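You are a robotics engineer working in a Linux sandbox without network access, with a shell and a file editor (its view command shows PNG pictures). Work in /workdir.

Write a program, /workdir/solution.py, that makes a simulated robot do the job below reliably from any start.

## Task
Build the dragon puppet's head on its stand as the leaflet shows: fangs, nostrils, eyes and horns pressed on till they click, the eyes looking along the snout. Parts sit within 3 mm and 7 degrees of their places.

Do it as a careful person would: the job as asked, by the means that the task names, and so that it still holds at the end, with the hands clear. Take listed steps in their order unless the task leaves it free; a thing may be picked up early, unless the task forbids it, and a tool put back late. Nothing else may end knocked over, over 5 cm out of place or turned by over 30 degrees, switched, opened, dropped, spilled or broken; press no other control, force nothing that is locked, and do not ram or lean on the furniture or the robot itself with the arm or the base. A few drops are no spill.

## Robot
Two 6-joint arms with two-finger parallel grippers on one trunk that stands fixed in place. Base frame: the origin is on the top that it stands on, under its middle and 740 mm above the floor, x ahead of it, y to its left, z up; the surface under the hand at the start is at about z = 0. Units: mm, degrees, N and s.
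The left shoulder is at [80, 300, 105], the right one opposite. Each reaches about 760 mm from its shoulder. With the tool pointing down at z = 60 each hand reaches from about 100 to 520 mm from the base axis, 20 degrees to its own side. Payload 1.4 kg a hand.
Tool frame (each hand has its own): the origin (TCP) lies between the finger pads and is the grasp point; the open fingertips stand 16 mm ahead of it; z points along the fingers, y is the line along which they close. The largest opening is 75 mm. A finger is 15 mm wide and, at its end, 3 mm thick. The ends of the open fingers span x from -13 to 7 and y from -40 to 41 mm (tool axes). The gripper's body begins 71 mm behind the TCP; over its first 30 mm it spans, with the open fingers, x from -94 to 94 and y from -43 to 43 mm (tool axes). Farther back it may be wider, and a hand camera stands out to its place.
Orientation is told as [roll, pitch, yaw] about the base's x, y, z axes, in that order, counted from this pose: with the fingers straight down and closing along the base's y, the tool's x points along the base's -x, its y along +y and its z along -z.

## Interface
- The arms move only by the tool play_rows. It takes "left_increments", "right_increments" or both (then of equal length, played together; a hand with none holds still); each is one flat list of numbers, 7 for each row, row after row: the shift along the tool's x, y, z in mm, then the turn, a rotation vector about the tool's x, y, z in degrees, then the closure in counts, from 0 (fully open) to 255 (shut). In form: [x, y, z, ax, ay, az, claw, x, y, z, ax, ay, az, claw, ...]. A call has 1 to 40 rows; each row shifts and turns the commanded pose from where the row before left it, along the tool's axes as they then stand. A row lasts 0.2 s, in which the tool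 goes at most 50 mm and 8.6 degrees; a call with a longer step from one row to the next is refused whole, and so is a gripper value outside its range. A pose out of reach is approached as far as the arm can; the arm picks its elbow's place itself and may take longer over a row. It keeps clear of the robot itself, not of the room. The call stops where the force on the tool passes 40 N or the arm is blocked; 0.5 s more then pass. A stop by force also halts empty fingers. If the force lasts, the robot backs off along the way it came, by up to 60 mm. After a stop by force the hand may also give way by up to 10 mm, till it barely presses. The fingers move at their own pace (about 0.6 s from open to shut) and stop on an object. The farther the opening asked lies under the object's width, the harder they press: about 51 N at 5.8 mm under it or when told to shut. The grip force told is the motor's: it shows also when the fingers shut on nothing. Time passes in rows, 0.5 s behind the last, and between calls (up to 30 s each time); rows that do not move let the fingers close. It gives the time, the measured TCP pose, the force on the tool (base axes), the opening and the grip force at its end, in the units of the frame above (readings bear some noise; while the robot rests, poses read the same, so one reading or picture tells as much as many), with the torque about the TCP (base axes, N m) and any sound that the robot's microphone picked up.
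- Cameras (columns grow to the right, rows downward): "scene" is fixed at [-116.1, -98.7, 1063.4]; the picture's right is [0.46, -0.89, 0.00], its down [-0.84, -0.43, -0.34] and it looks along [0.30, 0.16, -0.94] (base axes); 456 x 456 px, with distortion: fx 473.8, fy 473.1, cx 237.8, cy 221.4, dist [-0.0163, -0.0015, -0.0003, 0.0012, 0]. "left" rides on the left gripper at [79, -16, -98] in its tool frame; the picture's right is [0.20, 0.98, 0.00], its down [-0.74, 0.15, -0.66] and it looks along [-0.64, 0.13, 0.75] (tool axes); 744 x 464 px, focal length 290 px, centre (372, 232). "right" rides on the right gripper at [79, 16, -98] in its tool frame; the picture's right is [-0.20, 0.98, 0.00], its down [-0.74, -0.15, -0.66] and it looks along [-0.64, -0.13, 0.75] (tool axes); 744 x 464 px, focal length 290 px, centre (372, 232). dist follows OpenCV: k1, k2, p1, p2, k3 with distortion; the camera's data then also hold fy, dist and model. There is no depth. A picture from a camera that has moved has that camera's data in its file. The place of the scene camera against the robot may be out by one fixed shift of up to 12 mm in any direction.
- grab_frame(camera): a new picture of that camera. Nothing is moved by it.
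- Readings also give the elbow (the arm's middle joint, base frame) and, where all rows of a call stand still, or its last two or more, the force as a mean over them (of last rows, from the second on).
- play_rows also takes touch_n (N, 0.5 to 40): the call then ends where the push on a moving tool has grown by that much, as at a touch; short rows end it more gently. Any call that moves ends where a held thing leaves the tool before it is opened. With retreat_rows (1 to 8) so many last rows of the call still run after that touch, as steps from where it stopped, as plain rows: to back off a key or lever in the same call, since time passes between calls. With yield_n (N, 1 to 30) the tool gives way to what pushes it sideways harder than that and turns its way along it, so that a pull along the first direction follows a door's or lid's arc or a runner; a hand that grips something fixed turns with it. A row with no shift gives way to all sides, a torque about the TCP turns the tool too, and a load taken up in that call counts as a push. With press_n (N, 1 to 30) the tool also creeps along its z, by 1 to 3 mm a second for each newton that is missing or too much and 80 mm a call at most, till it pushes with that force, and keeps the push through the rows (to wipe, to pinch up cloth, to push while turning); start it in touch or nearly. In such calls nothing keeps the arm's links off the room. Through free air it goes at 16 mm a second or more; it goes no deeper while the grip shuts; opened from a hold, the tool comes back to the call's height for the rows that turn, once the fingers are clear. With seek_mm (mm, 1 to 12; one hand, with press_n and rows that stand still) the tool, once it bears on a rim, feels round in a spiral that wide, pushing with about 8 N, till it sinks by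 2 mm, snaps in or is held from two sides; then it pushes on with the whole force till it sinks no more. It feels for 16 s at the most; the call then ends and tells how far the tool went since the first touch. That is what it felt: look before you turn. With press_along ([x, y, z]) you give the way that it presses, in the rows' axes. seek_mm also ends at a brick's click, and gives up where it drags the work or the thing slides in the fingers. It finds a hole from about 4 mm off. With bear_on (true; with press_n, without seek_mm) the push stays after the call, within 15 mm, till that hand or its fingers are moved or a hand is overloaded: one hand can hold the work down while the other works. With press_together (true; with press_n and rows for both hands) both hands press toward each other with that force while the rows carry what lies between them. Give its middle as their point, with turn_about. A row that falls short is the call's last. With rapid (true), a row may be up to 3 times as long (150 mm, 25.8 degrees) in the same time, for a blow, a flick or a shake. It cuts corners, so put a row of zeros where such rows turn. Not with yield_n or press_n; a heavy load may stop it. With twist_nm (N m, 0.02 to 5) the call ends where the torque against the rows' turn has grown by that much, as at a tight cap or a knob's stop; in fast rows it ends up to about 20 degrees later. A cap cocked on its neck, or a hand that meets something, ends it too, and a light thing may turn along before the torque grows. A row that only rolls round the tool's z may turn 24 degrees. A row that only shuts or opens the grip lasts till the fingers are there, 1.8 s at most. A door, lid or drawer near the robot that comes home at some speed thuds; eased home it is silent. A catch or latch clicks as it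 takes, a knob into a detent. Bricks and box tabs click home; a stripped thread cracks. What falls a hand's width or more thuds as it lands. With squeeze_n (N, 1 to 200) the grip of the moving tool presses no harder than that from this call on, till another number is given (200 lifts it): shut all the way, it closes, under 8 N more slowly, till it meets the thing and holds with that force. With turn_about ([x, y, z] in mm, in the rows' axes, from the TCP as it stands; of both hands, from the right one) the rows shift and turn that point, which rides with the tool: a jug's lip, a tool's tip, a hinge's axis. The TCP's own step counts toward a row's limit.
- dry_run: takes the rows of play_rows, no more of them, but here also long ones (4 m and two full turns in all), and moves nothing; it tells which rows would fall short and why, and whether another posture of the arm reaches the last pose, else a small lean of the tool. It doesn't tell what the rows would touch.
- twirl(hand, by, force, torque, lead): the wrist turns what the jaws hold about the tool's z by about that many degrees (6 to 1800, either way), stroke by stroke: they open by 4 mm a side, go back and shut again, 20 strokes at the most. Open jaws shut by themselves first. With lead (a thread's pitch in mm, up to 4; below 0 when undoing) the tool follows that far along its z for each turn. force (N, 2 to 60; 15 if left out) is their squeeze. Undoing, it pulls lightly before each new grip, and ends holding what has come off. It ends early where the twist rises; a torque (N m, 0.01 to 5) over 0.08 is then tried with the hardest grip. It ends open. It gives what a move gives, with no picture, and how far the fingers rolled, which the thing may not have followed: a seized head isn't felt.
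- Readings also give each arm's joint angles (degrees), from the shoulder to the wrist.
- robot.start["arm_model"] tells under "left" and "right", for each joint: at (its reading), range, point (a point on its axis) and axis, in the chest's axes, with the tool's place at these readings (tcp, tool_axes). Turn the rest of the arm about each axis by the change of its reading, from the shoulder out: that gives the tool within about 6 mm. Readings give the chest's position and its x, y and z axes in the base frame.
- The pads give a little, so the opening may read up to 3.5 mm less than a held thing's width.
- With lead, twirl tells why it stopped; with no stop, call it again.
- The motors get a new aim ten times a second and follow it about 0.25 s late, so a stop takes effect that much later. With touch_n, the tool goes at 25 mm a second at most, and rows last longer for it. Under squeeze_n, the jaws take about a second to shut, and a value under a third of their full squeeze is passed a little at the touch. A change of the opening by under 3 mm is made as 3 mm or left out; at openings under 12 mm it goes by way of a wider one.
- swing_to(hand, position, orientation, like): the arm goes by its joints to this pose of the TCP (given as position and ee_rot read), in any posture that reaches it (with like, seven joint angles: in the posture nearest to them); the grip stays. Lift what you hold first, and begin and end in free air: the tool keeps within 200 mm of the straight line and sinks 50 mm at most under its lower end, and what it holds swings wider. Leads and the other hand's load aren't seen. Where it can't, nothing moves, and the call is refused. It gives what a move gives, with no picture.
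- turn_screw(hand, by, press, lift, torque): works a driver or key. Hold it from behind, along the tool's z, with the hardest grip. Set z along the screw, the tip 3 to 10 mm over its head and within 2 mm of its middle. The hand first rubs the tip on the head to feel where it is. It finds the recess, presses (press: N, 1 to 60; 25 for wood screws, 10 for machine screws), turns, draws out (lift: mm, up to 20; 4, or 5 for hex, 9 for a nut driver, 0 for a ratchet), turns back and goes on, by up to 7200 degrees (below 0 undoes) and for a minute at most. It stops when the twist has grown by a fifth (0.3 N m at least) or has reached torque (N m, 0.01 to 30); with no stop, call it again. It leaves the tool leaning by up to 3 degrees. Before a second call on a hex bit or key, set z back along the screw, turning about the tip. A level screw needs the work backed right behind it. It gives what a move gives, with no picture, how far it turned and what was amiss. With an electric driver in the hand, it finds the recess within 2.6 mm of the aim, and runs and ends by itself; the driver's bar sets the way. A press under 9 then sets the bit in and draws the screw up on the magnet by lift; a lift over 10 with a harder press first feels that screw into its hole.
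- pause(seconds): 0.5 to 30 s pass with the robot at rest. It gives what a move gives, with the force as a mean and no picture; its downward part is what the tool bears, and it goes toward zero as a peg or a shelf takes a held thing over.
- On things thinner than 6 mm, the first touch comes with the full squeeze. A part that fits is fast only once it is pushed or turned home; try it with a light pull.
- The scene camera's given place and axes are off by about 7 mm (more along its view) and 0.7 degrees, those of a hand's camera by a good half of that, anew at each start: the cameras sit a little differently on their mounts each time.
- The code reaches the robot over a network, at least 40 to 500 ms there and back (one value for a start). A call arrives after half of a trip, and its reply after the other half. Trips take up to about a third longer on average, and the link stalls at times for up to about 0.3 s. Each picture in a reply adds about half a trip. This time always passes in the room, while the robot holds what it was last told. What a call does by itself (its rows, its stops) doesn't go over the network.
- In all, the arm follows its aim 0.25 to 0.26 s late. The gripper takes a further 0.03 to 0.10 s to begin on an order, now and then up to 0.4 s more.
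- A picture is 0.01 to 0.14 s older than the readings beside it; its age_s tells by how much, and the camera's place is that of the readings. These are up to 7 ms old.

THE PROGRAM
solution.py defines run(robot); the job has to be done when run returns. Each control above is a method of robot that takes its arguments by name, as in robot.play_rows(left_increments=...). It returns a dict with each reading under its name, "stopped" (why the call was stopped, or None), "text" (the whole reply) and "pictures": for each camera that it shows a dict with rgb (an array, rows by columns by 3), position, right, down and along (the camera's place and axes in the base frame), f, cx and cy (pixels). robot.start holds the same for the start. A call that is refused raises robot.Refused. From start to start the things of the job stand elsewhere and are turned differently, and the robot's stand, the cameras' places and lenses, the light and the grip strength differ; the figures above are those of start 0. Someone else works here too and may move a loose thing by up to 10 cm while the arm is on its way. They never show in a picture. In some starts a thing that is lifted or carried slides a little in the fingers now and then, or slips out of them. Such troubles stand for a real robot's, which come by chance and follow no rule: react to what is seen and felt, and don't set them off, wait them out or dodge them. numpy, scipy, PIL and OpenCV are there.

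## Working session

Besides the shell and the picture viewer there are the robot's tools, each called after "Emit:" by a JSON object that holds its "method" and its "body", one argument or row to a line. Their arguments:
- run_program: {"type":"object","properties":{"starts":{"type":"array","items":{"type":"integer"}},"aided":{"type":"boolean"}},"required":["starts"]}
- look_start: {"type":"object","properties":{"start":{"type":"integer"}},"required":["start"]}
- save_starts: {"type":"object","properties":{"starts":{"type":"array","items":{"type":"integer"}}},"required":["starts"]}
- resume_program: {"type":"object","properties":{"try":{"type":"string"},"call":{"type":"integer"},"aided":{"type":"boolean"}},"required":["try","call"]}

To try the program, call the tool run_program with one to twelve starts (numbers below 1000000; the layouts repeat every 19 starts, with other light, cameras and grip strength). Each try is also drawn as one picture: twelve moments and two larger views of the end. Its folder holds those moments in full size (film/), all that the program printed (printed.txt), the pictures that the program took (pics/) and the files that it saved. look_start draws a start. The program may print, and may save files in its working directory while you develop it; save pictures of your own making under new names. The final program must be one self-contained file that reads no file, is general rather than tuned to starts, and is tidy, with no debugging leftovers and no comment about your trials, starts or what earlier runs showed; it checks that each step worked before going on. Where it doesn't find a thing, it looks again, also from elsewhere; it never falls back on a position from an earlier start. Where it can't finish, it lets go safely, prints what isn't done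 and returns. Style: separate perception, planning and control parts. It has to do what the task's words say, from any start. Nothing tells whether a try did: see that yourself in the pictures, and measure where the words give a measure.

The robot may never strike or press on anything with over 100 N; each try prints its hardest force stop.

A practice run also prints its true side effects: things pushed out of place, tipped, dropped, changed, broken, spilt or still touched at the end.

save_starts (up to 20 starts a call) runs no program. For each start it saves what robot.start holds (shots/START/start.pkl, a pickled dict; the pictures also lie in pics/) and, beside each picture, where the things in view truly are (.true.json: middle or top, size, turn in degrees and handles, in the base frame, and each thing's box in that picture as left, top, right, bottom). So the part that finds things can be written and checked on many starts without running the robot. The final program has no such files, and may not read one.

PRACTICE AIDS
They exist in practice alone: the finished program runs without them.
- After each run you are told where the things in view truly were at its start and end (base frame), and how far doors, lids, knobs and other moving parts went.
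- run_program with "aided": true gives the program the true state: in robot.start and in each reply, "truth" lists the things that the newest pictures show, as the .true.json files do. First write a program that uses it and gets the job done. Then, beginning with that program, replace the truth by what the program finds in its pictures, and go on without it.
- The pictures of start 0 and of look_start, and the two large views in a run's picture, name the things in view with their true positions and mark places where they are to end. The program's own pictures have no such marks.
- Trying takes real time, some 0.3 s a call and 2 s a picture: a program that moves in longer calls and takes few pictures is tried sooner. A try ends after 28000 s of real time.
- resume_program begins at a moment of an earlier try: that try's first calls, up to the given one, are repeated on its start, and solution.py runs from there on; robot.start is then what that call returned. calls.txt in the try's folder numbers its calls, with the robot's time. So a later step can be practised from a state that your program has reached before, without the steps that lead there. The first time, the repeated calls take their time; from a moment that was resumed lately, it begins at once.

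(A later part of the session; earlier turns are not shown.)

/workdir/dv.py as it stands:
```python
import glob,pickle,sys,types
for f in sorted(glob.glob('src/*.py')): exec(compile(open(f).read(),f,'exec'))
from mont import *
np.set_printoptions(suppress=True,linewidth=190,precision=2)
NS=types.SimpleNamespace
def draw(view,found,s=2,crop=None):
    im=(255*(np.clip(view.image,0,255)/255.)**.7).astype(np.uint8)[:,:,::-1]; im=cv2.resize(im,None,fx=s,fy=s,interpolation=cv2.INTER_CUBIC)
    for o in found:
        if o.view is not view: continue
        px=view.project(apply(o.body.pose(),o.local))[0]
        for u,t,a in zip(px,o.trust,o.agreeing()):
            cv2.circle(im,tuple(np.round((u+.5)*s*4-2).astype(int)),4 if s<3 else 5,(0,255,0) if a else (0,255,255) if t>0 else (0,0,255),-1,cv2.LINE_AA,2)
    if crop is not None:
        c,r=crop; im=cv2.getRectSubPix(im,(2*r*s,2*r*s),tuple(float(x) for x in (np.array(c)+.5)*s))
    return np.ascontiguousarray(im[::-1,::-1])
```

```bash
cd /workdir && cat src/e_world.py
```

```text
# ======================================================================
# Perception: what is known of the workplace
# ======================================================================

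def camera_pose(picture):
    u, _, v = np.linalg.svd(np.stack([picture["right"], picture["down"], picture["along"]], 1))
    return pose(u @ v, picture["position"])


def read_pose(reply, side):
    rotation = Rotation.from_euler("xyz", reply[side + "_ee_rot"], degrees=True).as_matrix()
    return pose(rotation @ TOOL_DOWN, reply[side + "_position"])


def fixed(kind, shape, frame):
    return Body(kind, shape, Frame(frame))


def hand_bodies(tool, opening):
    return ([Body("finger", FINGERS[s], Frame(pose(None, s * opening / 2 * Y), parent=tool)) for s in (1, -1)]
            + [Body("arm", PALM, Frame(np.eye(4), parent=tool))])


def link_bodies(tool):
    points = tool.chain()[1]
    return [fixed("arm", shape, pose(turn_onto(Z, end - start), start))
            for shape, start, end in zip(LINKS, points[1:4], points[2:5])]


def arm_bodies(tool, opening):
    camera = Body("arm", CAMERA_BOX[tool.errors.side], Frame(np.eye(4), parent=tool))
    return hand_bodies(tool, opening) + link_bodies(tool) + [camera]


def middle_tint(paint):
    return np.mean(PAINTS[paint][:2], 0)


def gains_against(cast):
    gains = np.exp([-cast[0], 0, -cast[1]]).astype(np.float32)
    return gains / gains.mean()


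def find_mat(view):
    """The mat's pose from a picture that shows most of it."""
    def painted(points, paint):
        pixels, depth = view.project(points)
        return likeness(tint(view.colours(pixels)), paint) * view.frames(pixels, depth)

    cell = 4.0
    flat = grid(np.arange(0, 760, cell), np.arange(-800, 800, cell), [MAT_TOP])[:, :, 0]
    pixels, depth = view.project(flat)
    tints = tint(view.colours(pixels))[view.frames(pixels, depth)]
    blueness = np.where(tints[:, 2] > 3.3, tints[:, 1] - tints[:, 0], -1)
    view.image *= gains_against(np.median(tints[blueness >= np.percentile(blueness, 88)], 0)[:2] - middle_tint("blue"))
    blue = cv2.morphologyEx((painted(flat, "blue") > 0.5).astype(np.uint8), cv2.MORPH_OPEN, np.ones((9, 9)))
    if blue.sum() * cell ** 2 < 1.2 * MAT_HALF.prod():
        raise Trouble("the mat is not in sight")
    middle, best = flat[blue > 0].mean(0), []
    for yaw in range(-30, 31, 2):
        points = middle + (flat - [380, 0, MAT_TOP]) @ turn(yaw * Z).T
        fit = cv2.blur(painted(points, "blue") - 0.5 * painted(points, "wood") - 0.05,
                       tuple(int(2 * half / cell) for half in MAT_HALF[::-1]))
        best.append((fit.max(), yaw, points[np.unravel_index(fit.argmax(), fit.shape)]))
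    _, yaw, centre = max(best, key=lambda option: option[0])
    mat = Body("mat", SHAPES["mat"], Frame(pose(turn(yaw * Z), centre), Unknown([0.01, 0.01, 3, 20, 20, 0.01])))
    view.bodies = [mat]
    adjust([view], [mat], [mat.frame.error], (8, 5, 3))
    mat.frame = Frame(mat.pose(), Unknown([0.001, 0.001, 0.6, 8, 8, 0.001]))
    return mat


class Held:
    """A part between the fingers. They centre it and set it square, but leave it free to lie anywhere on the pads."""

    def __init__(self, kind, in_hand, grip):
        meant = inverse(grip.tools)
        pivot = grip.tools[:3, 3] + grip.tools[:3, :3] @ [0, 0, 9.0]
        if kind in SPUN:
            square = turn_onto(in_hand[:3, 2], in_hand[:3, 2] * [1, 0, 1])
        else:
            square = np.eye(3) if kind == "eye" else turn_onto(in_hand[:3, :3] @ grip.tools[:3, 1], Y)
        frame = turned_about(in_hand, square, apply(in_hand, pivot))
        if kind in TURNED:
            pivot = (EYE_MIDDLE if kind == "eye" else pivot * Z)
        self.nominal = shifted(frame, (apply(meant, pivot) - apply(frame, pivot)) * Y)
        self.kind, self.grip, self.pivot, self.carry, self.tries = kind, grip, pivot, None, 0
        self.error = Unknown([4.0 if kind == "eye" else 0.8, 4.0, 4.0 if kind == "eye" else 0.8, 1.5, 0.3, 1.5])

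    def body(self, tool):
        return Body(self.kind, SHAPES[self.kind], Frame(self.nominal, self.error, self.pivot, tool))

    def in_hand(self):
        return Frame(self.nominal, self.error, self.pivot).local()


class World:
    """The things on the table and the arms' errors, as far as the pictures have told."""

    def __init__(self, start):
        self.errors = {side: ArmErrors(side, inverse(read_pose(start, side)) @ camera_pose(start["pictures"][side]))
                       for side in SIDES}
        self.gains = {camera: np.ones(3, np.float32) for camera in SIDES + ("scene",)}
        self.furniture = [fixed("table", SHAPES["table"], np.eye(4)), fixed("arm", MAST, np.eye(4))]
        self.pedestals = {side: fixed("arm", PEDESTAL, pose(None, arm_base(side) * [1, 1, 0])) for side in SIDES}
        self.mat = self.stand = None
        self.landmarks, self.walls, self.blocks, self.unexplored, self.loose, self.built = [], [], [], [], [], []
        self.held, self.tools, self.trails = {side: None for side in SIDES}, {}, []

    def things(self):
        return self.furniture + self.landmarks + self.loose + self.built

    def ground(self, points):
        """The height of what things lie on at these points."""
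        height = np.zeros(points.shape[:-1])
        for body in self.landmarks:
            if body.kind in ("mat", "rack"):
                local = apply(inverse(body.pose()), points)
                height[(np.abs(local[..., :2]) < body.shape.high[:2]).all(-1)] = MAT_TOP + max(body.shape.high[2], 0)
        return height

    def settling(self, body):
        """How far up a body has to go to lie on the ground, unless it stands on or in something."""
        depth = -afloat(body, self.ground)
        return depth if abs(depth) < 5 and body.shape.radius < 40 else 0.0

    def tool(self, arm):
        """The frame of an arm's tool. It stays the same while the arm rests, and keeps its errors over short moves."""
        last = self.tools.get(arm.side)
        if last is None or np.abs(last.joints - arm.joints).max() > 0.06:
            kept = math.exp(-stretch(last.joints, arm.joints) / 150) if last else 0.0
            self.tools[arm.side] = ToolFrame(self.errors[arm.side], arm.joints, arm.headings,
                                             kept and kept * last.play.value, 0.13 - 0.07 * kept)
        return self.tools[arm.side]

    def space(self, side, other=None, without=()):
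        """What an arm has to keep clear of, the other arm too if that is given."""
        bodies = self.things() + self.walls + self.blocks + self.unexplored + [self.pedestals[OTHER[side]]]
        if other is not None:
            bodies += self.arm_and_load(other)
        return Space(self.errors[side], [body for body in bodies if body not in without])

    def arm_and_load(self, arm):
        return arm_bodies(self.tool(arm), arm.opening) + self.loads(arm.side, self.tool(arm))

    def loads(self, side, tool):
        return [self.held[side].body(tool)] if self.held[side] else []

    def base(self, seat):
        return next(body for body in self.landmarks + self.built if body.kind == seat.base)

    def seat_pose(self, seat):
        return self.base(seat).pose() @ seat.pose

    def lying(self, kind):
        return [body for body in self.loose if body.kind == kind]

    def on_seat(self, seat):
        return next((body for body in self.built if body.seat is seat), None)

    def holding_spots(self, seat):
        """Where the seat's base has to be held down while a part is pressed on, if that would tip it."""
        beyond = apply(inverse(self.stand.pose()), self.seat_pose(seat)[:3, 3])[0]
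        return HOLDS[seat.base, np.sign(beyond)] if abs(beyond) > 66 and seat.kind != "pin" else []

    def take(self, side, body, held):
        self.loose, self.built = ([other for other in bodies if other is not body] for bodies in (self.loose, self.built))
        self.held[side] = held

    def lose(self, side, place):
        self.held[side] = None
        self.trails.append(place)

    def set_on(self, seat, goal):
        frame = Frame(goal, Unknown([1.0] * 6), SHAPES[seat.kind].centre, self.base(seat).frame)
        self.built.append(Body(seat.kind, SHAPES[seat.kind], frame))
        self.built[-1].seat = seat
        return self.built[-1]

    def check(self, body, views):
        """Looks how a part sits on its seat. One that sits wrong counts as loose again."""
        seat, base = body.seat, self.base(body.seat)
        body.frame.error = Unknown([3.0] * 3 + [2.0] * 3)
        found = self.fit(views, [body, base])
        merit = agreement([outline for outline in found if outline.body is body])
        turned, moved = body.frame.error.value[:3], body.frame.error.value[3:]
        print("CHECK", seat.kind, round(merit, 2), turned.round(1), moved.round(1), base.frame.error.value.round(1))
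        body.frame.error = Unknown([1.0] * 6)
        if not seat.clicks:
            body.home = merit > 0.25 and norm(moved) < 2.2 and norm(turned) < 5

    def review(self, body, views):
        """Recognises a loose part anew in near views, as whichever of its look-alikes suits them best."""
        self.loose.remove(body)
        witnesses, place = self.witnesses(views), body.centre() * [1, 1, 0] + self.ground(body.centre()[None])[0] * Z
        same = loose_body(body.kind, body.pose(), 8.0, 4.0)
        options = [rate(views, turn_gaze(views, same) if body.kind == "eye" else same, self.ground, (12, 8, 5, 3, 2))]
        if options[0].merit < 0.65:
            options += [recognise(witnesses, kind, place, self.ground, 8 + 0.4 * body.shape.radius)
                        for kind in next(kinds for kinds in LOOK_ALIKES if body.kind in kinds)]
        print("REVIEW", *[f"{o.kind}{o.merit * 100:.0f}/{o.pose()[2, 2]:.1f}{'' if o.sure else '?'}" for o in options if o])
        best = max(filter(None, options), key=lambda option: option.merit + 0.03 * (option is options[0]))
        if best.merit < 0.3:
            self.trails.append(place)
            raise Trouble(f"the {body.kind} is not where it was")
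        if not self.missing()[best.kind] and self.lying(best.kind):
            mistaken = min(self.lying(best.kind), key=lambda other: other.merit)
            self.loose.remove(mistaken)
            self.trails.append(mistaken.centre())
        self.loose.append(best)
        witnesses.add(best)
        self.fit(views, [best], (3, 2))
        return best

    def free_spots(self, kind, without, count):
        """Spots on the mat or before it with room round them for a kind, at an easy reach for one arm or both."""
        size = 0.6 * SHAPES[kind].radius
        spots = np.vstack([self.on_mat(15, size + 22).reshape(-1, 3),
                           self.cells(-215, -MAT_HALF[0] - size - 22, -400, 400, 15).reshape(-1, 3) * [1, 1, 0]])
        others = [body for body in self.things() + self.blocks if body is not without and body.kind not in ("table", "mat")]
        room = Space(None, others).distances(spots + 6 * Z, 200.0) - size
        strain = np.array([np.abs(norm((spots - arm_base(side))[:, :2]) - 330) for side in SIDES])
        weights = np.array([np.exp(np.minimum(room, 65) / 12 - (each / 90) ** 2 - 1.5 * (spots[:, 2] == 0)) * (room > 12) + 1e-30
                            for each in (*strain, strain.max(0))])
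        return RANDOM.choice(spots, count, p=(weights / weights.sum(1, keepdims=True)).mean(0))

    def image(self, camera, picture):
        return cv2.GaussianBlur(picture["rgb"].astype(np.float32), (0, 0), 0.6) * self.gains[camera]

    def scene_view(self, picture):
        lens = np.array([[picture["f"], 0, picture["cx"]], [0, picture["f"], picture["cy"]], [0, 0, 1]])
        image = cv2.undistort(self.image("scene", picture), lens, np.asarray(picture.get("dist", np.zeros(5))))
        return View(image, picture["f"], lens[:2, 2] - 0.5, Frame(camera_pose(picture)))

    def hand_view(self, picture, arm, other):
        errors, tool, far = self.errors[arm.side], self.tool(arm), self.tool(other)
        view = View(self.image(arm.side, picture), picture["f"], (picture["cx"] - 0.5, picture["cy"] - 0.5),
                    Frame(errors.mount, errors.seating, parent=tool), tool=tool)
        view.hand, view.plays = hand_bodies(tool, arm.opening), [tool.play, far.play]
        view.loads = self.loads(arm.side, tool) + self.loads(other.side, far)
        view.robot = (view.hand + link_bodies(tool)[:2] + arm_bodies(far, other.opening)
                      + list(self.pedestals.values()) + view.loads)
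        view.bodies = self.things() + view.robot
        return view

    def fit(self, views, bodies, widths=(6, 4, 2.5, 2)):
        """Fits the bodies and what the hands hold to the views. Tells for each kind how well the last view agrees."""
        bodies = list(dict.fromkeys(bodies + [load for view in views for load in view.loads]))
        unknowns = [body.frame.error for body in bodies] + [play for view in views for play in view.plays]
        return adjust(views, bodies, unknowns, widths)

    def cells(self, x0, x1, y0, y1, spacing):
        """A level grid over a part of the table, told from the mat's middle."""
        return apply(self.mat.pose(), grid(np.arange(x0, x1, spacing), np.arange(y0, y1, spacing), [0.0])[:, :, 0])

    def on_mat(self, spacing, border=0.0):
        x, y = MAT_HALF - border
        return self.cells(-x, x, -y, y, spacing)

    def on_table(self, spacing):
        return self.cells(TABLE_BEYOND[0], MAT_HALF[0] + 110, TABLE_BEYOND[2] + 20, TABLE_BEYOND[3] - 20, spacing) * [1, 1, 0]

    def round_about(self, place, spacing):
        span = np.arange(-135, 136, spacing)
        return grid(span + place[0], span + place[1], [0.0])[:, :, 0]

    def open_cells(self, cells):
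        """Points just over those of the cells that are on the table and free of known things."""
        points = cells.reshape(-1, 3) + (self.ground(cells.reshape(-1, 3))[:, None] + 8) * Z
        return points[Space(None, self.things() + self.walls + list(self.pedestals.values())).distances(points) > 4]

    def witnesses(self, views, without=()):
        for view in views:
            view.bodies = [body for body in self.things() + view.robot if body not in without]
        return Witnesses(views, [body for body in self.things() if body.kind in ("table", "mat", "rack")])

    def place_mat(self, picture):
        """Finds the mat. Till the hands' cameras have seen more, all round it counts as taken."""
        self.mat = find_mat(self.scene_view(picture))
        self.landmarks = [self.mat]
        x0, x1, y0, y1 = TABLE_BEYOND
        walls = [block(x1, x1 + 200, y0, y1, -50, 1200), block(x0, x1, y1, y1 + 200, -50, 1200),
                 block(x0, x1, y0 - 200, y0, -50, 1200)]
        self.walls = [Body("wall", Shape([Hull(points) for points in walls]), self.mat.frame)]
        board = pose(turn(25 * Y), [MAT_HALF[0] + 10, 0, -MAT_TOP])
        self.unexplored = [fixed("unknown", Shape([Hull(block(x0 + 70, x1, y0, y1, 0, 90))]), self.mat.pose()),
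                           fixed("unknown", Shape([Hull(block(0, 200, y0, y1, 0, 600))]), self.mat.pose() @ board)]

    def balance(self, views):
        """Takes out each camera's colour cast, going by the mat and the table."""
        for side in SIDES:
            witnesses = self.witnesses([view for view in views if view.tool.errors.side == side])
            bare = self.cells(-270, -180, -400, 400, 15) * [1, 1, 0]
            casts = [np.median(np.vstack([tints for _, tints, _ in witnesses.tints(cells.reshape(-1, 3))]), 0)[:2]
                     - middle_tint(paint) for cells, paint in ((self.on_mat(15, 35), "blue"), (bare, "wood"))]
            gains = gains_against(np.mean(casts, 0))
            self.gains[side] = self.gains[side] * gains
            for view in witnesses.views:
                view.image *= gains

    def calibrate(self, views, bodies, widths):
        """Fits the arms' errors and the bodies' places together."""
        fingers = [body for view in views for body in view.hand[:2]]
        unknowns = [unknown for errors in self.errors.values() for unknown in errors.unknowns]
        unknowns += [body.frame.error for body in bodies] + [view.tool.play for view in views]
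        return agreement(adjust(views, bodies + fingers, unknowns, widths, most=160))

    def missing(self):
        """How many parts of each kind are not accounted for."""
        known = self.loose + self.built + [grip for grip in self.held.values() if grip]
        return COUNTS - collections.Counter(part.kind for part in known)

    def search(self, views, cells):
        """Looks among the cells for the parts that are not accounted for."""
        witnesses, missing = self.witnesses(views), self.missing()
        for kinds in LOOK_ALIKES:
            self.loose += discover(witnesses, {kind: missing[kind] for kind in kinds}, cells, self.ground)

    def take_in(self, views):
        """Learns the arms' errors and what stands on the table from views all over it."""
        arms = self.errors.values()
        self.balance(views)
        adjust(views, [body for view in views for body in view.hand[:2]], [e.seating for e in arms], (12, 6, 3))
        adjust(views, [self.mat], [u for e in arms for u in (e.offsets, e.footing)] + [self.mat.frame.error],
               (45, 30, 20, 12, 8, 5), most=120)
        if self.calibrate(views, [self.mat], (4, 2.5)) < 0.3:
            raise Trouble("the hands' pictures do not agree with the mat")
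        for view in views:
            view.tool.play.hold([0.02] * 6)
        self.landmarks, self.loose = [self.mat], []
        leaflet = find_leaflet(self.witnesses(views).views, self.mat.pose())
        self.landmarks += [leaflet] if leaflet else []
        for kind in ("stand", "rack"):
            self.landmarks += discover(self.witnesses(views), {kind: 1}, self.on_mat(8) * [1, 1, 0], self.ground)
        self.stand = next((body for body in self.landmarks if body.kind == "stand"), None)
        if self.stand is None:
            raise Trouble("the stand is not in sight")
        if self.stand.pose()[1, 0] < 0:
            self.stand.frame = loose_body("stand", self.stand.pose() @ pose(turn(180 * Z))).frame
        self.search(views, self.on_table(5))
        sharp = [body for body in self.loose if body.merit > 0.45]
        self.calibrate(views, [self.mat, self.stand] + sharp, (3, 2))
        self.blocks = wooden_blocks(Witnesses(views, self.furniture[:1] + [self.mat]), self.on_mat(3, 5))
        self.unexplored = [] if leaflet else self.unexplored[1:]
```

```bash
cd /workdir && cat src/c_kit.py
```

```text
# Paints: a line of tints (redness, blueness) from end to end, its width, the darkest and the brightest.
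PAINTS = {
    "black": ((0.02, -0.02), (0.25, -0.33), 0.13, 4, 90),
    "blue": ((-0.22, 0.29), (-0.08, 0.17), 0.10, 12, 160),
    "brass": ((0.25, -0.68), (0.32, -1.50), 0.13, 12, 255),
    "green": ((-0.24, -0.35), (-0.55, -0.80), 0.16, 12, 255),
    "iris": ((0.26, -0.70), (0.35, -1.80), 0.15, 25, 255),
    "lime": ((-0.06, -0.50), (-0.05, -1.30), 0.13, 20, 255),
    "olive": ((-0.03, -0.48), (-0.05, -1.10), 0.12, 20, 255),
    "orange": ((0.56, -0.70), (0.72, -1.20), 0.15, 20, 255),
    "peg": ((0.18, -0.30), (0.32, -0.55), 0.17, 30, 255),
    "pink": ((0.45, 0.00), (0.70, -0.03), 0.11, 30, 255),
    "purple": ((0.34, 0.15), (0.46, 0.66), 0.16, 15, 255),
    "red": ((0.80, -0.06), (1.40, -0.07), 0.18, 15, 255),
    "scarlet": ((0.80, -0.42), (1.30, -0.22), 0.22, 15, 255),
    "shaded": ((0.19, -0.30), (0.32, -0.56), 0.09, 30, 150),
    "slate": ((-0.01, 0.04), (0.12, -0.15), 0.08, 15, 130),
    "steel": ((0.00, 0.00), (0.12, -0.15), 0.09, 40, 255),
    "white": ((-0.02, 0.02), (0.13, -0.19), 0.08, 55, 255),
    "wood": ((0.16, -0.29), (0.31, -0.54), 0.09, 25, 255),
    "yellow": ((0.17, -0.68), (0.30, -1.30), 0.13, 20, 255),
}

MAT_TOP, MAT_HALF = 9.0, np.array([146.7, 426.6])
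TABLE_BEYOND = (-300.0, 420.0, -645.0, 590.0)
POST_TOP, JAW_FLOOR, JAW_TOP, SNOUT_TOP, SKULL_TOP = 55.3, 18.3, 38.2, 39.0, 57.1
FANG_PEGS = [(x, y) for y in (-16.5, 16.5) for x in (55.6, 95.6)]
TONGUE_PEGS = [(27.7, 0.0), (82.7, 0.0)]
NOSTRIL_PEGS = [(105.6, -12.5), (105.6, 12.5)]
EYE_PEGS = [(-0.3, -15.0), (-0.3, 15.0)]
HORN_PEGS = [(-39.3, -17.0), (-39.3, 17.0)]
EYE_MIDDLE, GAZE = 14.6 * Z, turn(-15 * Y) @ X


def pegs(places, floor, height):
    profile = [(2.4, floor), (2.4, floor + height - 0.8), (1.8, floor + height)]
    return [Hull(lathe(profile, x, y, 16), "peg") for x, y in places]


def hole(outline, z, paint):
    return Mark(level(outline[::-1], z), Z, paint)


def bore(paint):
    return facing_mark(circle(2.7, count=16)[::-1], [0, 0, 0], -Z, paint)


def mirrored(half):
    return half + [(-x, z) for x, z in half[-2::-1]]


def plate(half, paint, cores):
    """An upright 4 mm plate, from one half of its outline and the convex pieces that fill it."""
    x, z = np.array(mirrored(half), float).T
    faces = [Mark(np.c_[-s * x, np.full(len(x), 2.0 * s), z], s * Y, paint, closed=False) for s in (1, -1)]
    return Shape([Hull([(x, y, z) for x, z in mirrored(core) for y in (-2, 2)]) for core in cores], faces)


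def stand_shape():
    posts = [Hull(lathe([(13.9, 14.2), (13.9, POST_TOP)], x), "wood") for x in (-60, 60)]
    pins = [Hull(lathe([(3.9, POST_TOP), (3.9, 64), (3.1, 65)], x), "steel") for x in (-60, 60)]
    return Shape([Hull(slab(-99.9, 99.9, 44.9, 0, 14.2, 15.2, 15.2, 2.2, 2.2), "slate")] + posts + pins)


def jaw_shape():
    hulls = [Hull(slab(-120, 119.9, 26.0, 0, JAW_FLOOR, 8.5, 18.2, 3.9, 3.3), "olive"),
             Hull(slab(-120, 7.6, 25.9, 15.8, JAW_TOP, 5.9, 5.9, 0.3, 0.8), "green")]
    mouth = level(np.roll(rounded(0, 111.7, 22.5, 1, 14.1), -14, 0), JAW_FLOOR)[6:-6]
    marks = [Mark(mouth, Z, "pink", closed=False), hole(rectangle(-111.8, -78.4, -15.3, 15.3), JAW_TOP, "green")]
    marks += [facing_mark(circle(3.2, count=16)[::-1], [-95.2, s * 25.9, 28.2], s * Y, "green") for s in (1, -1)]
    return Shape(hulls + pegs(FANG_PEGS, JAW_FLOOR, 5.6) + pegs(TONGUE_PEGS, JAW_FLOOR, 7.6), marks)


def skull_shape():
    hulls = [Hull(slab(-124.2, 18.4, 28.0, 17.6, SKULL_TOP, 8.5, 8.5, 3.2, 4.4), "green"),
             Hull(slab(0, 123.8, 25.2, 17.2, SNOUT_TOP, 4, 19.1, 2.8, 2.2), "green"),
             Hull([(x, y, z) for x, z in ((14, 39), (28, 39), (16, 56)) for y in (-19, 19)]),
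             Hull(block(-116.3, -83.7, -14.9, 14.9, 0, 18), "wood")]
    hulls += pegs(NOSTRIL_PEGS, SNOUT_TOP, 7.0) + pegs(EYE_PEGS + HORN_PEGS, SKULL_TOP, 6.8)
    slots = [rectangle(-113.5, -109.1, -18.2, 18.2)] + [rectangle(-84.8, -63.8, y - 2.2, y + 2.2) for y in (-18, 18)]
    marks = [hole(rectangle(31.3, 88.3, -2.1, 2.1), SNOUT_TOP, "green")] + [hole(s, SKULL_TOP, "green") for s in slots]
    return Shape(hulls, marks)


def eye_shape():
    ball = [(11.9 * math.sin(a), 14.6 - 11.9 * math.cos(a)) for a in np.radians(np.linspace(45, 175, 12))]
    marks = [bore("white"), facing_mark(circle(7.0), EYE_MIDDLE + 9.6 * GAZE, GAZE, "iris"),
             facing_mark(circle(4.1)[::-1], EYE_MIDDLE + 11.7 * GAZE, GAZE, "iris")]
    return Shape([Hull(lathe(ball), "white"), Hull(lathe([(9.5, 0), (9.5, 7)]), "white")], marks)


def frill_shape():
    spikes = [((46.3, 58.2)[k % 2] * math.cos(k * math.pi / 14), 13.2 + (46.3, 58.2)[k % 2] * math.sin(k * math.pi / 14))
              for k in range(1, 8)]
    return plate([(17.9, 0), (17.9, 11.8)] + spikes, "scarlet",
                 [[(17, 0), (17, 20), (0, 21)], [(17, 13), (54, 26), (43, 48), (24, 63), (0, 68)]])


def finger_shape(s):
    tip = np.vstack([block(-4.9, 6.6, -0.2 * s, 2.6 * s, 13.7, 13.7), block(-33.4, 6.7, 0.6 * s, 8.2 * s, -18, -18)])
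    middle = np.vstack([block(-36, 8.5, -0.5 * s, 10 * s, -16, -16), block(-60, 8.5, -0.5 * s, 20 * s, -41, -41)])
    root = np.vstack([block(-60, 8.5, 0, 20 * s, -41, -41), block(-94, 8.5, -2 * s, 28 * s, -52, -71)])
    return Shape([Hull(tip, "black"), Hull(middle), Hull(root)])


EAR_OUTLINE = [(10, 0), (10, 9), (13.9, 23.9), (9, 37.7), (0, 47.7)]
SHAPES = {
    "table": Shape([Hull(block(-400, 1000, -1200, 1200, -100, 0))]),
    "mat": Shape([Hull(block(-MAT_HALF[0] - 3, MAT_HALF[0] + 3, -MAT_HALF[1] - 3, MAT_HALF[1] + 3, -9, -0.1))],
                 [Mark(level(rectangle(-MAT_HALF[0], MAT_HALF[0], -MAT_HALF[1], MAT_HALF[1]), 0.0), Z, "blue")]),
    "stand": stand_shape(),
    "rack": Shape([Hull(block(-99.8, 99.8, -42.2, 42.2, 0, 11.9), "wood")]),
    "leaflet": Shape([Hull(block(0, 3, -210, 210, 2, 299) @ turn(30 * Y).T, "white")]),
    "jaw": jaw_shape(),
    "skull": skull_shape(),
    "tongue": Shape([Hull(slab(-61.7, 61.7, 7.9, 0, 9.1, 2, 7.4, 0.6, 0.6), "red")],
                    [hole(circle(2.7, x, count=16), 9.1, "red") for x in (-48.3, 6.7)]),
    "fang": Shape([Hull(lathe([(6, 0), (6, 9), (4.4, 13.1), (1.2, 17.9)]), "white")], [bore("white")]),
    "pin": Shape([Hull(lathe([(7.9, 46.8), (7.9, 61.7), (7.1, 62.5)]), "yellow"),
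                  Hull(lathe([(1.5, 0), (2.5, 1.5), (2.5, 46.8)]), "brass")]),
    "crest": plate([(28, 0), (28, 21.7), (18.7, 32.7), (9.3, 21.7), (0, 37.6)], "orange",
                   [[(27.5, 0), (27.5, 21), (0, 21.5)], [(5, 20), (0, 36)]]),
    "nostril": Shape([Hull(lathe([(7.5, 0), (7.9, 3.8), (7.9, 8.8), (5.9, 12)]), "lime")],
                     [hole(circle(3.7), 12.0, "lime"), bore("lime")]),
    "eye": eye_shape(),
    "ear": plate(EAR_OUTLINE, "purple", [[(0.95 * x, 0.98 * z) for x, z in EAR_OUTLINE]]),
    "horn": Shape([Hull(lathe([(8, 0), (8, 15.6), (5.9, 30.5), (1.5, 51.8)]), "yellow")], [bore("yellow")]),
    "frill": frill_shape(),
}

FINGERS = {s: finger_shape(s) for s in (1, -1)}
PALM = Shape([Hull(block(-94, 7, -44, 44, -88, -68)), Hull(lathe([(30, -150), (30, -88)], -TCP_OFFSET, count=12)),
              Hull(block(-93, -70, -20, 20, -112, -88))])
CAMERA_BOX = {side: Shape([Hull(block(72, 101, y - 14, y + 14, -124, -95)), Hull(block(-15, 75, -17, 17, -126, -112))])
              for side, y in (("left", -16), ("right", 16))}
LINKS = [Shape([Hull(lathe([(radius, -radius), (radius, length + radius)], count=10))])
         for radius, length in ((50, UPPER_ARM), (42, FOREARM), (48, WRIST))]
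MAST = Shape([Hull(lathe([(52, 0), (52, 1000)], count=12))])
PEDESTAL = Shape([Hull(lathe([(56, 0), (56, 150)], count=12)), Hull(block(-40, 40, -105, 105, 0, 6))])
FINGERTIP, FULL_OPENING = 15.4, 75.0


def leaning(*angles):
    """Own directions that point up when a thing is tipped about its y axis by these angles."""
    return [turn(angle * Y) @ Z for angle in angles]


def rolled(*angles):
    return [turn(angle * X) @ Z for angle in angles]


# How a kind is looked for: the paints of its bulk, its own directions that may point up, the heights
# over the ground at which it may lie, and heights at which its paint then shows.
Looks = collections.namedtuple("Looks", "paints ups lifts levels")
LOOKS = {
    "stand": Looks(("slate",), [Z], [0], [10]),
    "rack": Looks(("wood",), [Z], [0], [8]),
    "skull": Looks(("green",), rolled(*range(0, 360, 18)) + leaning(-5), [0, 8], [20, 35]),
    "jaw": Looks(("green", "olive", "pink"), rolled(0, 20, -20, 90, -90, 180), [0, 7], [10, 25]),
    "tongue": Looks(("red",), rolled(0, 90), [0], [5, 12]),
    "frill": Looks(("scarlet",), rolled(0, 90), [0, -9], [2, 20]),
    "crest": Looks(("orange",), rolled(0, 90), [0, -9], [2, 8]),
    "ear": Looks(("purple",), rolled(0, 90), [0, -9], [2, 14]),
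    "pin": Looks(("yellow", "brass"), leaning(83, 90, 180), [0, 6], [8, 14]),
    "horn": Looks(("yellow",), leaning(0, 90, 98), [0], [7, 14]),
    "eye": Looks(("white", "iris"), leaning(0, 70, 100, 135, 180), [0], [13]),
    "nostril": Looks(("lime",), leaning(0, 90, 180), [0], [6]),
    "fang": Looks(("white",), leaning(0, 90, 112), [0], [6]),
}
PLATES = ("crest", "ear", "frill")
SPUN = ("fang", "pin", "nostril", "horn")
TURNED = SPUN + ("eye",)
LOOK_ALIKES = (("skull",), ("jaw",), ("tongue",), ("frill",), ("crest",), ("ear",), ("pin", "horn"), ("nostril",),
               ("eye", "fang"))

# Where a part belongs: on which base, at which pose on it, how deep it goes in, and whether it has to click.
Seat = collections.namedtuple("Seat", "kind base pose depth clicks")
SEATS = [
    Seat("jaw", "stand", pose(None, [-7.6, 0, POST_TOP]), 9.7, False),
    Seat("tongue", "jaw", pose(None, [76.0, 0, JAW_FLOOR]), 7.6, False),
    *(Seat("fang", "jaw", pose(None, [x, y, JAW_FLOOR]), 5.6, True) for x, y in FANG_PEGS),
    Seat("skull", "jaw", pose(None, [5.0, 0, 21.0]), 17.2, False),
    Seat("pin", "jaw", pose(turn(-90 * X), [-95.2, -20.9, 28.2]), 46.8, False),
    Seat("crest", "skull", pose(None, [59.8, 0, SNOUT_TOP - 9]), 9.0, False),
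    *(Seat("nostril", "skull", pose(None, [x, y, SNOUT_TOP]), 7.0, True) for x, y in NOSTRIL_PEGS),
    *(Seat("eye", "skull", pose(None, [x, y, SKULL_TOP]), 6.8, True) for x, y in EYE_PEGS),
    *(Seat("ear", "skull", pose(None, [-74.3, y, SKULL_TOP - 9]), 9.0, False) for y in (-18, 18)),
    *(Seat("horn", "skull", pose(None, [x, y, SKULL_TOP]), 6.8, True) for x, y in HORN_PEGS),
    Seat("frill", "skull", pose(turn(90 * Z), [-111.3, 0, SKULL_TOP - 9]), 9.0, False),
]
COUNTS = collections.Counter(seat.kind for seat in SEATS)


def patch(x, y, z):
    """Points 2 mm apart or less over the given spans (or single values)."""
    spans = [np.linspace(*span, int(abs(span[1] - span[0]) / 2) + 2) if np.ndim(span) else [span] for span in (x, y, z)]
    return np.array(list(itertools.product(*spans)))


# Where a part may be gripped: along which of its axes the fingers close, its width
# there, the points midway between the pads, how many of them make a firm grip, and what speaks against the place.
Zone = collections.namedtuple("Zone", "across width points enough drawback")
ZONES = {
    "jaw": [Zone(Y, 52.0, patch((-45, 5), 0, (4, 36)), 110, 0), Zone(Y, 52.0, patch((-110, 0), 0, (4, 36)), 110, 1),
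            Zone(Z, 38.2, patch((-70, 3), (-21, 21), 19.1), 90, 0.5)],
    "skull": [Zone(Y, 56.0, patch((-75, -15), 0, (22, 52)), 110, 0), Zone(Y, 56.0, patch((-115, 10), 0, (22, 52)), 110, 1),
              Zone(Z, 39.7, patch((-80, -5), (-23, 23), 37.2), 90, 0.5), Zone(Z, 21.8, patch((35, 95), (-22, 22), 28.1), 90, 1)],
    "tongue": [Zone(Y, 15.8, patch((-32, -8), 0, (1, 8)), 22, 0), Zone(Y, 15.8, patch((-58, 50), 0, (1, 8)), 22, 1.5),
               Zone(Z, 9.1, patch((-55, 50), (-7, 7), 4.55), 30, 1)],
    "fang": [Zone(Y, 12.0, patch(0, 0, (0.5, 9)), 4, 0)],
    "pin": [Zone(Y, 15.8, patch(0, 0, (47.5, 61.5)), 5, 0), Zone(Y, 5.0, patch(0, 0, (8, 44)), 6, 1)],
    "nostril": [Zone(Y, 15.8, patch(0, 0, (2.5, 8.8)), 4, 0)],
    "eye": [Zone(Y, 23.8, patch(0, 0, (10.6, 18.6)), 6, 0)],
    "horn": [Zone(Y, 16.0, patch(0, 0, (1, 15.6)), 5.5, 0)],
    "crest": [Zone(Y, 4.0, np.vstack([patch((-14, 14), 0, (11, 21)), patch((-3, 3), 0, (23, 31))]), 45, 0),
              Zone(Y, 4.0, np.vstack([patch((-27, 27), 0, (1, 21)), patch((16, 22), 0, (23, 27)), patch((-22, -16), 0, (23, 27))]), 45, 0.7),
              Zone(X, 56.0, patch(0, (-1, 1), (1, 21)), 12, 1)],
    "ear": [Zone(Y, 4.0, patch((-8, 8), 0, (16, 38)), 50, 0), Zone(X, 27.8, patch(0, (-1, 1), (20, 28)), 12, 1)],
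    "frill": [Zone(Y, 4.0, patch((-14, 14), 0, (25, 57)), 70, 0), Zone(Y, 4.0, patch((-42, 42), 0, (15, 39)), 70, 1),
              Zone(X, 35.8, patch(0, (-1, 1), (1, 9)), 10, 1)],
}


# The height in a part that comes level with the face of its seat.
SHOULDERS = {"tongue": 0, "fang": 0, "pin": 46.8, "nostril": 0, "eye": 0, "horn": 0, "crest": 9, "ear": 9, "frill": 9}

# Where a hand may hold a base down while a part is pressed on beyond the stand's front post, or its rear one.
HOLDS = {("jaw", 1): patch((-68, -35), (-3, 3), JAW_TOP), ("jaw", -1): patch((-20, 0), (-3, 3), JAW_TOP),
         ("skull", 1): patch((-95, -50), (-2, 2), SKULL_TOP), ("skull", -1): patch((31, 33), (-9, 9), SNOUT_TOP)}

# The directions that point up when a kind is put down, each with how far askew (degrees) it still falls into place.
RESTS = {"jaw": [(Z, 0)], "skull": [(*leaning(-4.6), 0)], "tongue": [(Z, 0)], "pin": [(*leaning(84), 20)],
         "fang": [(Z, 26), (Z, 26), (X, 14)], "nostril": [(Z, 30), (Z, 30), (X, 16)],
         "eye": [(Z, 20), (Z, 20), (*leaning(80), 20)], "horn": [(Z, 16), (Z, 16), (*leaning(98), 20)],
         "crest": [(Y, 0)], "ear": [(Y, 0)], "frill": [(Y, 0)]}


def sameness(kind):
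    """The half turns that leave a kind as it was."""
    if kind == "tongue":
        return [np.eye(4), turned_about(np.eye(4), turn(180 * X), SHAPES[kind].centre)]
    return [np.eye(4), pose(turn(180 * Z))] if kind in PLATES + ("stand", "rack") else [np.eye(4)]
```

```bash
cd /workdir && cat src/f_space.py; cat p1.py; cat tail_a.py; cat build.sh
```

```text
# ======================================================================
# Planning: keeping clear, paths and viewpoints
# ======================================================================

FAR = 36.0
ROOMY = 14.0
CRUISE = 80.0
NO_LOAD = np.zeros((0, 4))
BLANK = np.zeros((464, 744, 0))


@functools.cache
def finger_balls(s):
    tip = np.vstack([block(-4.5, 6.8, 0, 2.6 * s, FINGERTIP, FINGERTIP), block(-34, 7, 0, 8.4 * s, -18, -18)])
    end = np.vstack([block(-4.5, 6.8, 0, 2.6 * s, FINGERTIP, FINGERTIP), block(-18, 7, 0, 5.3 * s, 0, 0)])
    rest = [level(hull.skin(20), 2.5) for hull in FINGERS[s].hulls[1:]]
    return np.vstack([level(Hull(end).skin(4.5), 0.0), level(Hull(tip).skin(10), 0.0)] + rest)


def hand_balls(side, opening, spare=0.0):
    """The hand as a cloud of balls. Those behind the fingers' ends are grown by spare."""
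    fingers = [finger_balls(s) + [0, s * opening / 2, 0, 0] for s in (1, -1)]
    balls = np.vstack(fingers + [PALM.balls(26, 6.0), CAMERA_BOX[side].balls(22, 5.0)])
    return level(balls[:, :3], balls[:, 3] + spare * (balls[:, 3] > 0))


def load_balls(shape, in_hand):
    balls = shape.balls(max(5.0, round(shape.radius / 7)), 0.0)
    return level(apply(in_hand, balls[:, :3]), 0.0)


def from_segment(points, start, end):
    along = (end - start)[:, None]
    offset = points - start[:, None]
    share = np.clip((offset * along).sum(-1) / (along * along).sum(-1), 0, 1)
    return norm(offset - along * share[..., None])


class Space:
    """The things that one arm has to keep clear of."""

    def __init__(self, errors, bodies):
        self.errors, self.bodies, self.boxes = errors, bodies, []
        for body in bodies:
            frame = body.pose()
            for hull in body.shape.hulls:
                centre, extent = apply(frame, hull.centre), np.abs(frame[:3, :3]) @ hull.half
                self.boxes.append((centre, frame[:3, :3], hull.half, hull.rounding, extent))
        self.centres = np.array([box[0] for box in self.boxes])
        self.extents = np.array([box[4] for box in self.boxes])

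    def distances(self, points, limit=FAR):
        """Distance from each point to the nearest thing, up to a limit."""
        flat = points.reshape(-1, 3)
        out = np.full(len(flat), limit)
        if not len(flat):
            return out.reshape(points.shape[:-1])
        low, high = self.centres - self.extents - limit, self.centres + self.extents + limit
        columns = np.ascontiguousarray(flat.T)
        for index in np.nonzero((low < columns.max(1)).all(1) & (high > columns.min(1)).all(1))[0]:
            near = np.nonzero((columns[2] < high[index, 2]) & (columns[1] > low[index, 1]) & (columns[1] < high[index, 1])
                              & (columns[0] > low[index, 0]) & (columns[0] < high[index, 0]))[0]
            if len(near):
                centre, axes, half, rounding, _ = self.boxes[index]
                x, y, z = (np.abs((flat[near] - centre) @ axes) - half + [rounding, rounding, 0]).T
                side = np.hypot(np.maximum(x, 0), np.maximum(y, 0)) + np.minimum(np.maximum(x, y), 0) - rounding
                distance = np.hypot(np.maximum(side, 0), np.maximum(z, 0)) + np.minimum(np.maximum(side, z), 0)
                out[near] = np.minimum(out[near], distance)
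        return out.reshape(points.shape[:-1])

    def clearance(self, joints, opening, load=NO_LOAD, spare=0.0):
        """The least gap of the arm, its hand and its load for each row of joint readings."""
        joints = np.atleast_2d(joints)
        if not len(joints):
            return np.zeros(0)
        tool, points, axes = self.errors.chain_at(joints)
        base, shoulder, elbow, wrist, hand, _ = np.moveaxis(points, 1, 0)
        balls = np.vstack([hand_balls(self.errors.side, opening, spare), load])
        centres = balls[:, :3] @ tool[:, :3, :3].transpose(0, 2, 1) + tool[:, None, :3, 3]
        gaps = [(self.distances(centres) - balls[:, 3]).min(1)]
        links = [shoulder + (elbow - shoulder) * k for k in np.linspace(0.4, 1, 5)]
        links += [elbow + (wrist - elbow) * k for k in np.linspace(0.15, 1, 7)]
        links += [(wrist + hand) / 2] + [hand + k * axes[:, 4] for k in (-35, 0, 35)]
        gaps.append(self.distances(np.stack(links, 1), FAR + 46).min(1) - 46 - 2 * spare)
        # With the wrist over the base's axis, the tool's pose no longer tells the joints.
        gaps.append(((hand - base) * unit(shoulder - base)).sum(1) - 70)
        coarse = np.arange(0, len(balls), 3)
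        for start, end, radius in ((base - 105 * Z, base + 10 * Z, 90), (shoulder, elbow, 52),
                                   (elbow, elbow + 0.75 * (wrist - elbow), 34)):
            gaps.append(from_segment(centres[:, coarse], start, end).min(1) - radius)
        return np.min(gaps, 0)


LEVERS = np.array([7.0, 8.0, 7.0, 4.5, 3.5, 2.5])


def stretch(a, b):
    """About how far (mm) the arm's parts go between two postures."""
    return norm((a - b) * LEVERS)


def between(a, b, step):
    return a + (b - a) * np.linspace(0, 1, int(stretch(a, b) / step) + 2)[:, None]


def find_path(space, start, goal, opening, load, room):
    """Corners of a clear path of the joints. Near its ends it may be as tight as they are."""
    ends = np.array([start, goal])
    tight = np.minimum(space.clearance(ends, opening, load) - 1.0, room)

    def clear(a, b):
        joints = between(a, b, 14)
        needed = np.minimum(room, (tight + 0.06 * stretch(joints[:, None], ends)).min(1))
        return all((space.clearance(joints[k::4], opening, load) > needed[k::4]).all() for k in (2, 0, 1, 3))

    if clear(start, goal):
        return [start, goal]
    trees = [[(start, None)], [(goal, None)]]

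    def grow(tree, towards, most):
        node = tree[int(np.argmin(stretch(np.array([node[0] for node in tree]), towards)))]
        distance = stretch(node[0], towards)
        joints = node[0] + (towards - node[0]) * min(1.0, most / max(distance, 1e-6))
        if not clear(node[0], joints):
            return None
        tree.append((joints, node))
        return tree[-1]

    def trace(node):
        return [] if node is None else trace(node[1]) + [node[0]]

    for attempt in range(1200):
        tree, other = trees[attempt % 2], trees[1 - attempt % 2]
        centre = tree[0][0] + (other[0][0] - tree[0][0]) * RANDOM.random() ** 2 + [0, -10, -5, -5, 0, 0]
        towards = np.clip(centre + RANDOM.normal(size=6) * RANDOM.uniform(4, 40), JOINT_LOW + 3, JOINT_HIGH - 3)
        new = grow(tree, towards, RANDOM.uniform(40, 320))
        met = new and grow(other, new[0], np.inf)
        if met:
            path = trace(new) + trace(met)[-2::-1]
            return shortened(path if attempt % 2 == 0 else path[::-1], clear)
    raise NoWay("no clear path")


def shortened(path, clear):
    out, index = [path[0]], 0
    while index < len(path) - 1:
        index = next(k for k in range(len(path) - 1, index, -1) if k == index + 1 or clear(path[index], path[k]))
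        out.append(path[index])
    return out


def raised(space, joints, opening, load, room):
    """The posture straight above at which the hand and its load pass over what lies about, and their height."""
    tool = space.errors.chain_at(joints)[0]
    lowest = apply(tool, np.vstack([hand_balls(space.errors.side, opening), load])[:, :3])[:, 2].min()
    rises = np.linspace(0, max(CRUISE - lowest, 0), 9)
    postures = space.errors.joints_for(moved_by(tool, rises[:, None] * Z))
    gaps = space.clearance(postures, opening, load)
    clear = reachable(postures, 1) & (gaps > np.minimum(gaps[0] - 0.5 + 0.05 * rises, room))
    last = int(np.cumprod(clear[1:]).sum())
    return postures[last] if rises[last] > 1 else joints, lowest + rises[last]


def high_path(space, start, goal, opening, load, room):
    """A clear path that keeps high over the table, where things may lie that are not known."""
    if stretch(start, goal) < 90:
        return find_path(space, start, goal, opening, load, room)
    ends, heights = zip(*(raised(space, joints, opening, load, room) for joints in (start, goal)))
    floor = Shape([Hull(block(150, 900, -900, 900, -50, min(*heights, CRUISE) - room - 10))])
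    higher = Space(space.errors, space.bodies + [fixed("unknown", floor, np.eye(4))])
    if (higher.clearance(ends, opening, load) > np.minimum(space.clearance(ends, opening, load), room) - 0.5).all():
        space = higher
    path = [start] + find_path(space, *ends, opening, load, room) + [goal]
    return [start] + [joints for before, joints in zip(path, path[1:]) if joints is not before]


def reachable(joints, margin=3.0):
    return joint_margin(joints) > margin


def viewpoints(errors, targets, distances, flattest, count=12000):
    """Joint readings at which the hand's camera has one of the targets in the open part of its picture."""
    rise = RANDOM.uniform(math.sin(math.radians(flattest)), 1, count)
    bearing = RANDOM.uniform(0, 2 * math.pi, count)
    back = np.c_[np.sqrt(1 - rise ** 2)[:, None] * np.c_[np.cos(bearing), np.sin(bearing)], rise]
    ray = np.c_[RANDOM.uniform(-0.55, 0.55, count), RANDOM.uniform(-0.55, -0.3, count), np.ones(count)]
    axes = frames_along(-back, RANDOM.normal(size=(count, 3))) @ frames_along(ray, X).transpose(0, 2, 1)
    eyes = targets[RANDOM.integers(len(targets), size=count)] + back * RANDOM.uniform(*distances, count)[:, None]
    cameras = poses(axes, eyes)
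    joints = errors.joints_for(cameras @ inverse(errors.mount))
    good = reachable(joints, 5) & (joints[:, 2] > 36)
    return joints[good], cameras[good]


def in_open_view(cameras, points):
    """For each camera and point, whether it lies in the part of the picture that the hand leaves open."""
    local = (points - cameras[:, None, :3, 3]) @ cameras[:, :3, :3]
    across, down = (local[..., k] / np.maximum(local[..., 2], 1) for k in (0, 1))
    return (local[..., 2] > 40) & (np.abs(across) < 1.2) & (down > -0.74) & (down < np.maximum(-0.2, np.abs(across) - 0.62))


def covering_views(spaces, cells, distances, times, most, room, seen_from=()):
    """A few postures (side, joints) from which each of the cells is seen the given number of times."""
    options = []
    for side, space in spaces.items():
        joints, cameras = (found[:350] for found in viewpoints(space.errors, cells, distances, 45))
        good = space.clearance(joints, 75) > room
        options += [(side, *pair) for pair in zip(joints[good], cameras[good])]
    if not options:
        return []
    cameras = np.array([option[2] for option in options])
    sight = cameras[:, None, :3, 3] - cells
    worth = in_open_view(cameras, cells) * (unit(sight)[..., 2] > 0.5) * np.clip(2.6 - 1.6 * norm(sight) / distances[1], 0, 1)
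    placed = [(body.shape, body.pose()) for body in seen_from]
    if placed:
        for row, camera in zip(worth, cameras):
            shown = np.nonzero(row)[0]
            row[shown[hidden(camera[:3, 3], cells[shown], placed)]] = 0
    count, chosen = np.zeros(len(cells)), []
    while len(chosen) < most:
        gain = worth @ np.clip(times - count, 0, None) ** 2
        best = gain.argmax()
        if gain[best] < 0.004 * len(cells):
            break
        chosen.append(options[best][:2])
        count += worth[best]
        alike = (unit(sight) * unit(sight[best])).sum(-1)
        worth = worth * np.where(worth[best] > 0, np.clip((1 - alike) / 0.1, 0, 1), 1)
    return chosen


def telling(view, bodies, placed, origin):
    """What a view tells of a common turn (radians, about origin) and shift of the bodies: an information matrix."""
    total = np.zeros((6, 6))
    for body in bodies:
        outline = Outline(view, body, placed, spacing=4.0, most=90)
        if len(outline.local):
            outline.targets = outline.pixels
            rows = outline.misfit()[1]
            rows[:, :3] -= np.cross(origin, rows[:, 3:])
            total += rows.T @ rows / 0.5 ** 2 / (1 + len(rows) / 30)
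    return total


def telling_views(space, opening, part, anchors, around, count, taken=(), room=ROOMY):
    """Postures from which an arm's camera tells most about where a part lies against the anchors.

    around lists all bodies that may be in the way, and taken the views that there are already.
    """
    errors, shape = space.errors, part.shape
    keys = apply(part.pose(), shape.points[shape.points[:, 2] < 12] if anchors else shape.points)
    origin = keys.mean(0)
    levers = np.concatenate([np.cross(np.eye(3), (keys - origin)[:, None]), np.tile(np.eye(3), (len(keys), 1, 1))], 1)
    worth = (levers @ levers.transpose(0, 2, 1)).mean(0) + np.diag([40.0] * 3 + [0.0] * 3)
    placed = [(body.shape, body.pose()) for body in around]

    def gain(view, placed):
        own = telling(view, [part], placed, origin)
        rest = telling(view, anchors, placed, origin) + np.diag([0.004 ** -2] * 3 + [0.7 ** -2] * 3)
        return own - own @ np.linalg.solve(own + rest, own)

    known = np.diag([0.08 ** -2] * 3 + [3.0 ** -2] * 3)
    known = known + sum(gain(view, [(body.shape, body.pose()) for body in view.bodies]) for view in taken)
    near = 95 + 0.4 * shape.radius
    joints, cameras = (found[:700] for found in viewpoints(errors, origin[None], (near, near + 130), 8, 20000))
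    clear = np.nonzero(space.clearance(joints, opening) > room)[0][:70]
    gains = []
    for camera in cameras[clear]:
        hand = hand_bodies(Frame(camera @ inverse(errors.mount)), opening)
        gains.append(gain(View(BLANK, 290.0, (372, 232), Frame(camera)), placed + [(body.shape, body.pose()) for body in hand]))
    postures = []
    while gains and len(postures) < count:
        best = int(np.argmin([np.trace(worth @ np.linalg.inv(known + each)) for each in gains]))
        postures.append(joints[clear[best]])
        known = known + gains[best]
        apart = norm(cameras[clear, :3, 3] - cameras[clear[best], :3, 3]) > 50
        clear, gains = clear[apart], list(itertools.compress(gains, apart))
    return postures
from dv import *
def world(k):
    w=World(pickle.load(open(f'shots/{k%19}/start.pkl','rb'))); w.place_mat(pickle.load(open(f'shots/{k%19}/start.pkl','rb'))['pictures']['scene']); d=pickle.load(open(f'tmp/w{k}.pkl','rb'))
    for s,e in w.errors.items():
        for u,v in zip(e.unknowns,d['err'][s]): u.value=v
    w.mat.frame.nominal=d['mat']; w.unexplored=[]
    w.landmarks+=[loose_body(kd,p@pose(turn(180*Z)) if kd=='stand' and p[1,0]<0 else p) for kd,p in d['land']]; w.loose=[loose_body(kd,p) for kd,p in d['loose']]
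    w.stand=[b for b in w.landmarks if b.kind=='stand'][0]
    w.blocks=[fixed('block',Shape([Hull(p)]),f) for p,f in d['blocks']]
    return w
if __name__=='__main__':
  for k in map(int,sys.argv[1:]):
    w=world(k); print('layout',k,'y',round(w.stand.centre()[1]),end=': '); T=time.time()
    for seat in SEATS:
        b=next((b for b in w.loose if b.kind==seat.kind),None)
        print(seat.kind[:3],end=''); hs=None
        for _ in range(6):
            if b is None: break
            t=time.time()
            try: c=(CarryPlanner(w,seat,side=hs) if hs else CarryPlanner(w,seat,b)).plan()
            except Trouble: print(' NONE',b.centre().round(),b.pose()[:3,2].round(1),end=''); break
            print(f" {c.side[0]}{dict(seat='',ground='~',hand='>')[c.to]}{c.cost:.0f}",end='')
            if c.to=='seat':
                if hs: w.loose.append(b); w.held[hs]=None; hs=None
                if seat.clicks and (leverage(w.errors[c.side].chain_at(w.errors[c.side].joints_for(c.goal@c.grip.tools)),c.goal)>.55 or not CarryPlanner(w,seat,b).can_hold_down(c)):
                    w.loose.remove(b); b=w.set_on(seat,seat.pose)
                    try: c=CarryPlanner(w,seat,b).plan_press(); print(f"+{c.side[0]}{c.cost:.0f}",end='')
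                    except Trouble: print('+NOPRESS',end='')
                    w.built.remove(b); w.loose.append(b)
                break
            if hs: w.loose.append(b); w.held[hs]=None; hs=None
            if c.to=='hand':
                hs=OTHER[c.side]; w.loose.remove(b); w.held[hs]=Held(b.kind,inverse(c.onward.tools),c.onward); w.tools[hs]=ToolFrame(w.errors[hs],w.errors[hs].joints_for(c.goal@c.onward.tools),0.); continue
            up=min((u for u,_ in RESTS[b.kind]),key=lambda u:abs(angle_between(u,Z)-angle_between(c.goal[:3,2],Z)))
            cr=np.cross(c.goal[:3,2],Z); b.frame=Frame(askew(b.kind,c.goal,unit(cr)*(angle_between(c.goal[:3,2],Z)-angle_between(up,Z))) if b.kind in TURNED else c.goal)
        print(end='; ')
        if hs: w.held[hs]=None
        elif b: w.loose.remove(b)
        w.built.append(fixed(seat.kind,SHAPES[seat.kind],w.seat_pose(seat)))
    print(f'{time.time()-T:.0f}s')
def _wrap(cls,name,after=None,before=None):
    f=getattr(cls,name)
    def g(s,*a,**k):
        if before: before(s,*a)
        r=f(s,*a,**k)
        if after: after(s,r,*a)
        return r
    setattr(cls,name,g)
_B=[None]
def _show(f,tag):
    o=f.offset(); say(f.hands,' ',tag,o[:3,3].round(1),turn_vector(o).round(1),'F',f.arm.force.round(),f.hands.rig.sounds or '')
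def _plan(s,c,*a): say(_B[0],s.kind,c.side,c.to,round(c.cost,1),'lean',round(angle_between((c.start@c.grip.tools)[:3,2],-Z)),round(angle_between((c.goal@c.grip.tools)[:3,2],-Z)),'at',c.start[:3,3].round())
_wrap(Fitting,'align',lambda f,r:_show(f,'aligned')); _wrap(Fitting,'lower',lambda f,r:_show(f,'lowered')); _wrap(Fitting,'wiggle',lambda f,r,h:_show(f,'wiggled'))
_wrap(Fitting,'press',lambda f,r:(_show(f,'pressed'),print('    ',*_P),_P.clear()))
_P=[]
_wrap(Arm,'push',lambda s,r,*a:_P.append(f'{s.side[0]}{norm(s.force):.0f}@{forward(s.side,s.joints)[0][2,3]:.1f}'))
_wrap(CarryPlanner,'plan',_plan); _wrap(CarryPlanner,'plan_press',_plan)
_wrap(Builder,'advance',before=lambda b,seat:checkpoint(b,f's{SEATS.index(seat) if 0 else [i for i,s in enumerate(SEATS) if s is seat][0]}'))
def through(b,last=99):
    _B[0]=b; w=b.world
    if not hasattr(w,'trails'):
        w.trails=[]
        for x,s in zip(w.built,SEATS): x.seat=s; x.home=True
    if w.stand is None: b.survey()
    for seat in SEATS[:last+1]:
        if not (w.on_seat(seat) and w.on_seat(seat).home): b.mount(seat)
#!/bin/sh
# usage: build.sh [tail [checkpoint.bin]]
if [ -z "$1" ]; then cat src/*.py > solution.py; else cat src/*.py devlog.py $1 > solution.py; fi
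if [ -n "$2" ]; then echo "STATE='$(base64 -w0 $2)'" >> solution.py; fi
python3 -m py_compile solution.py
```

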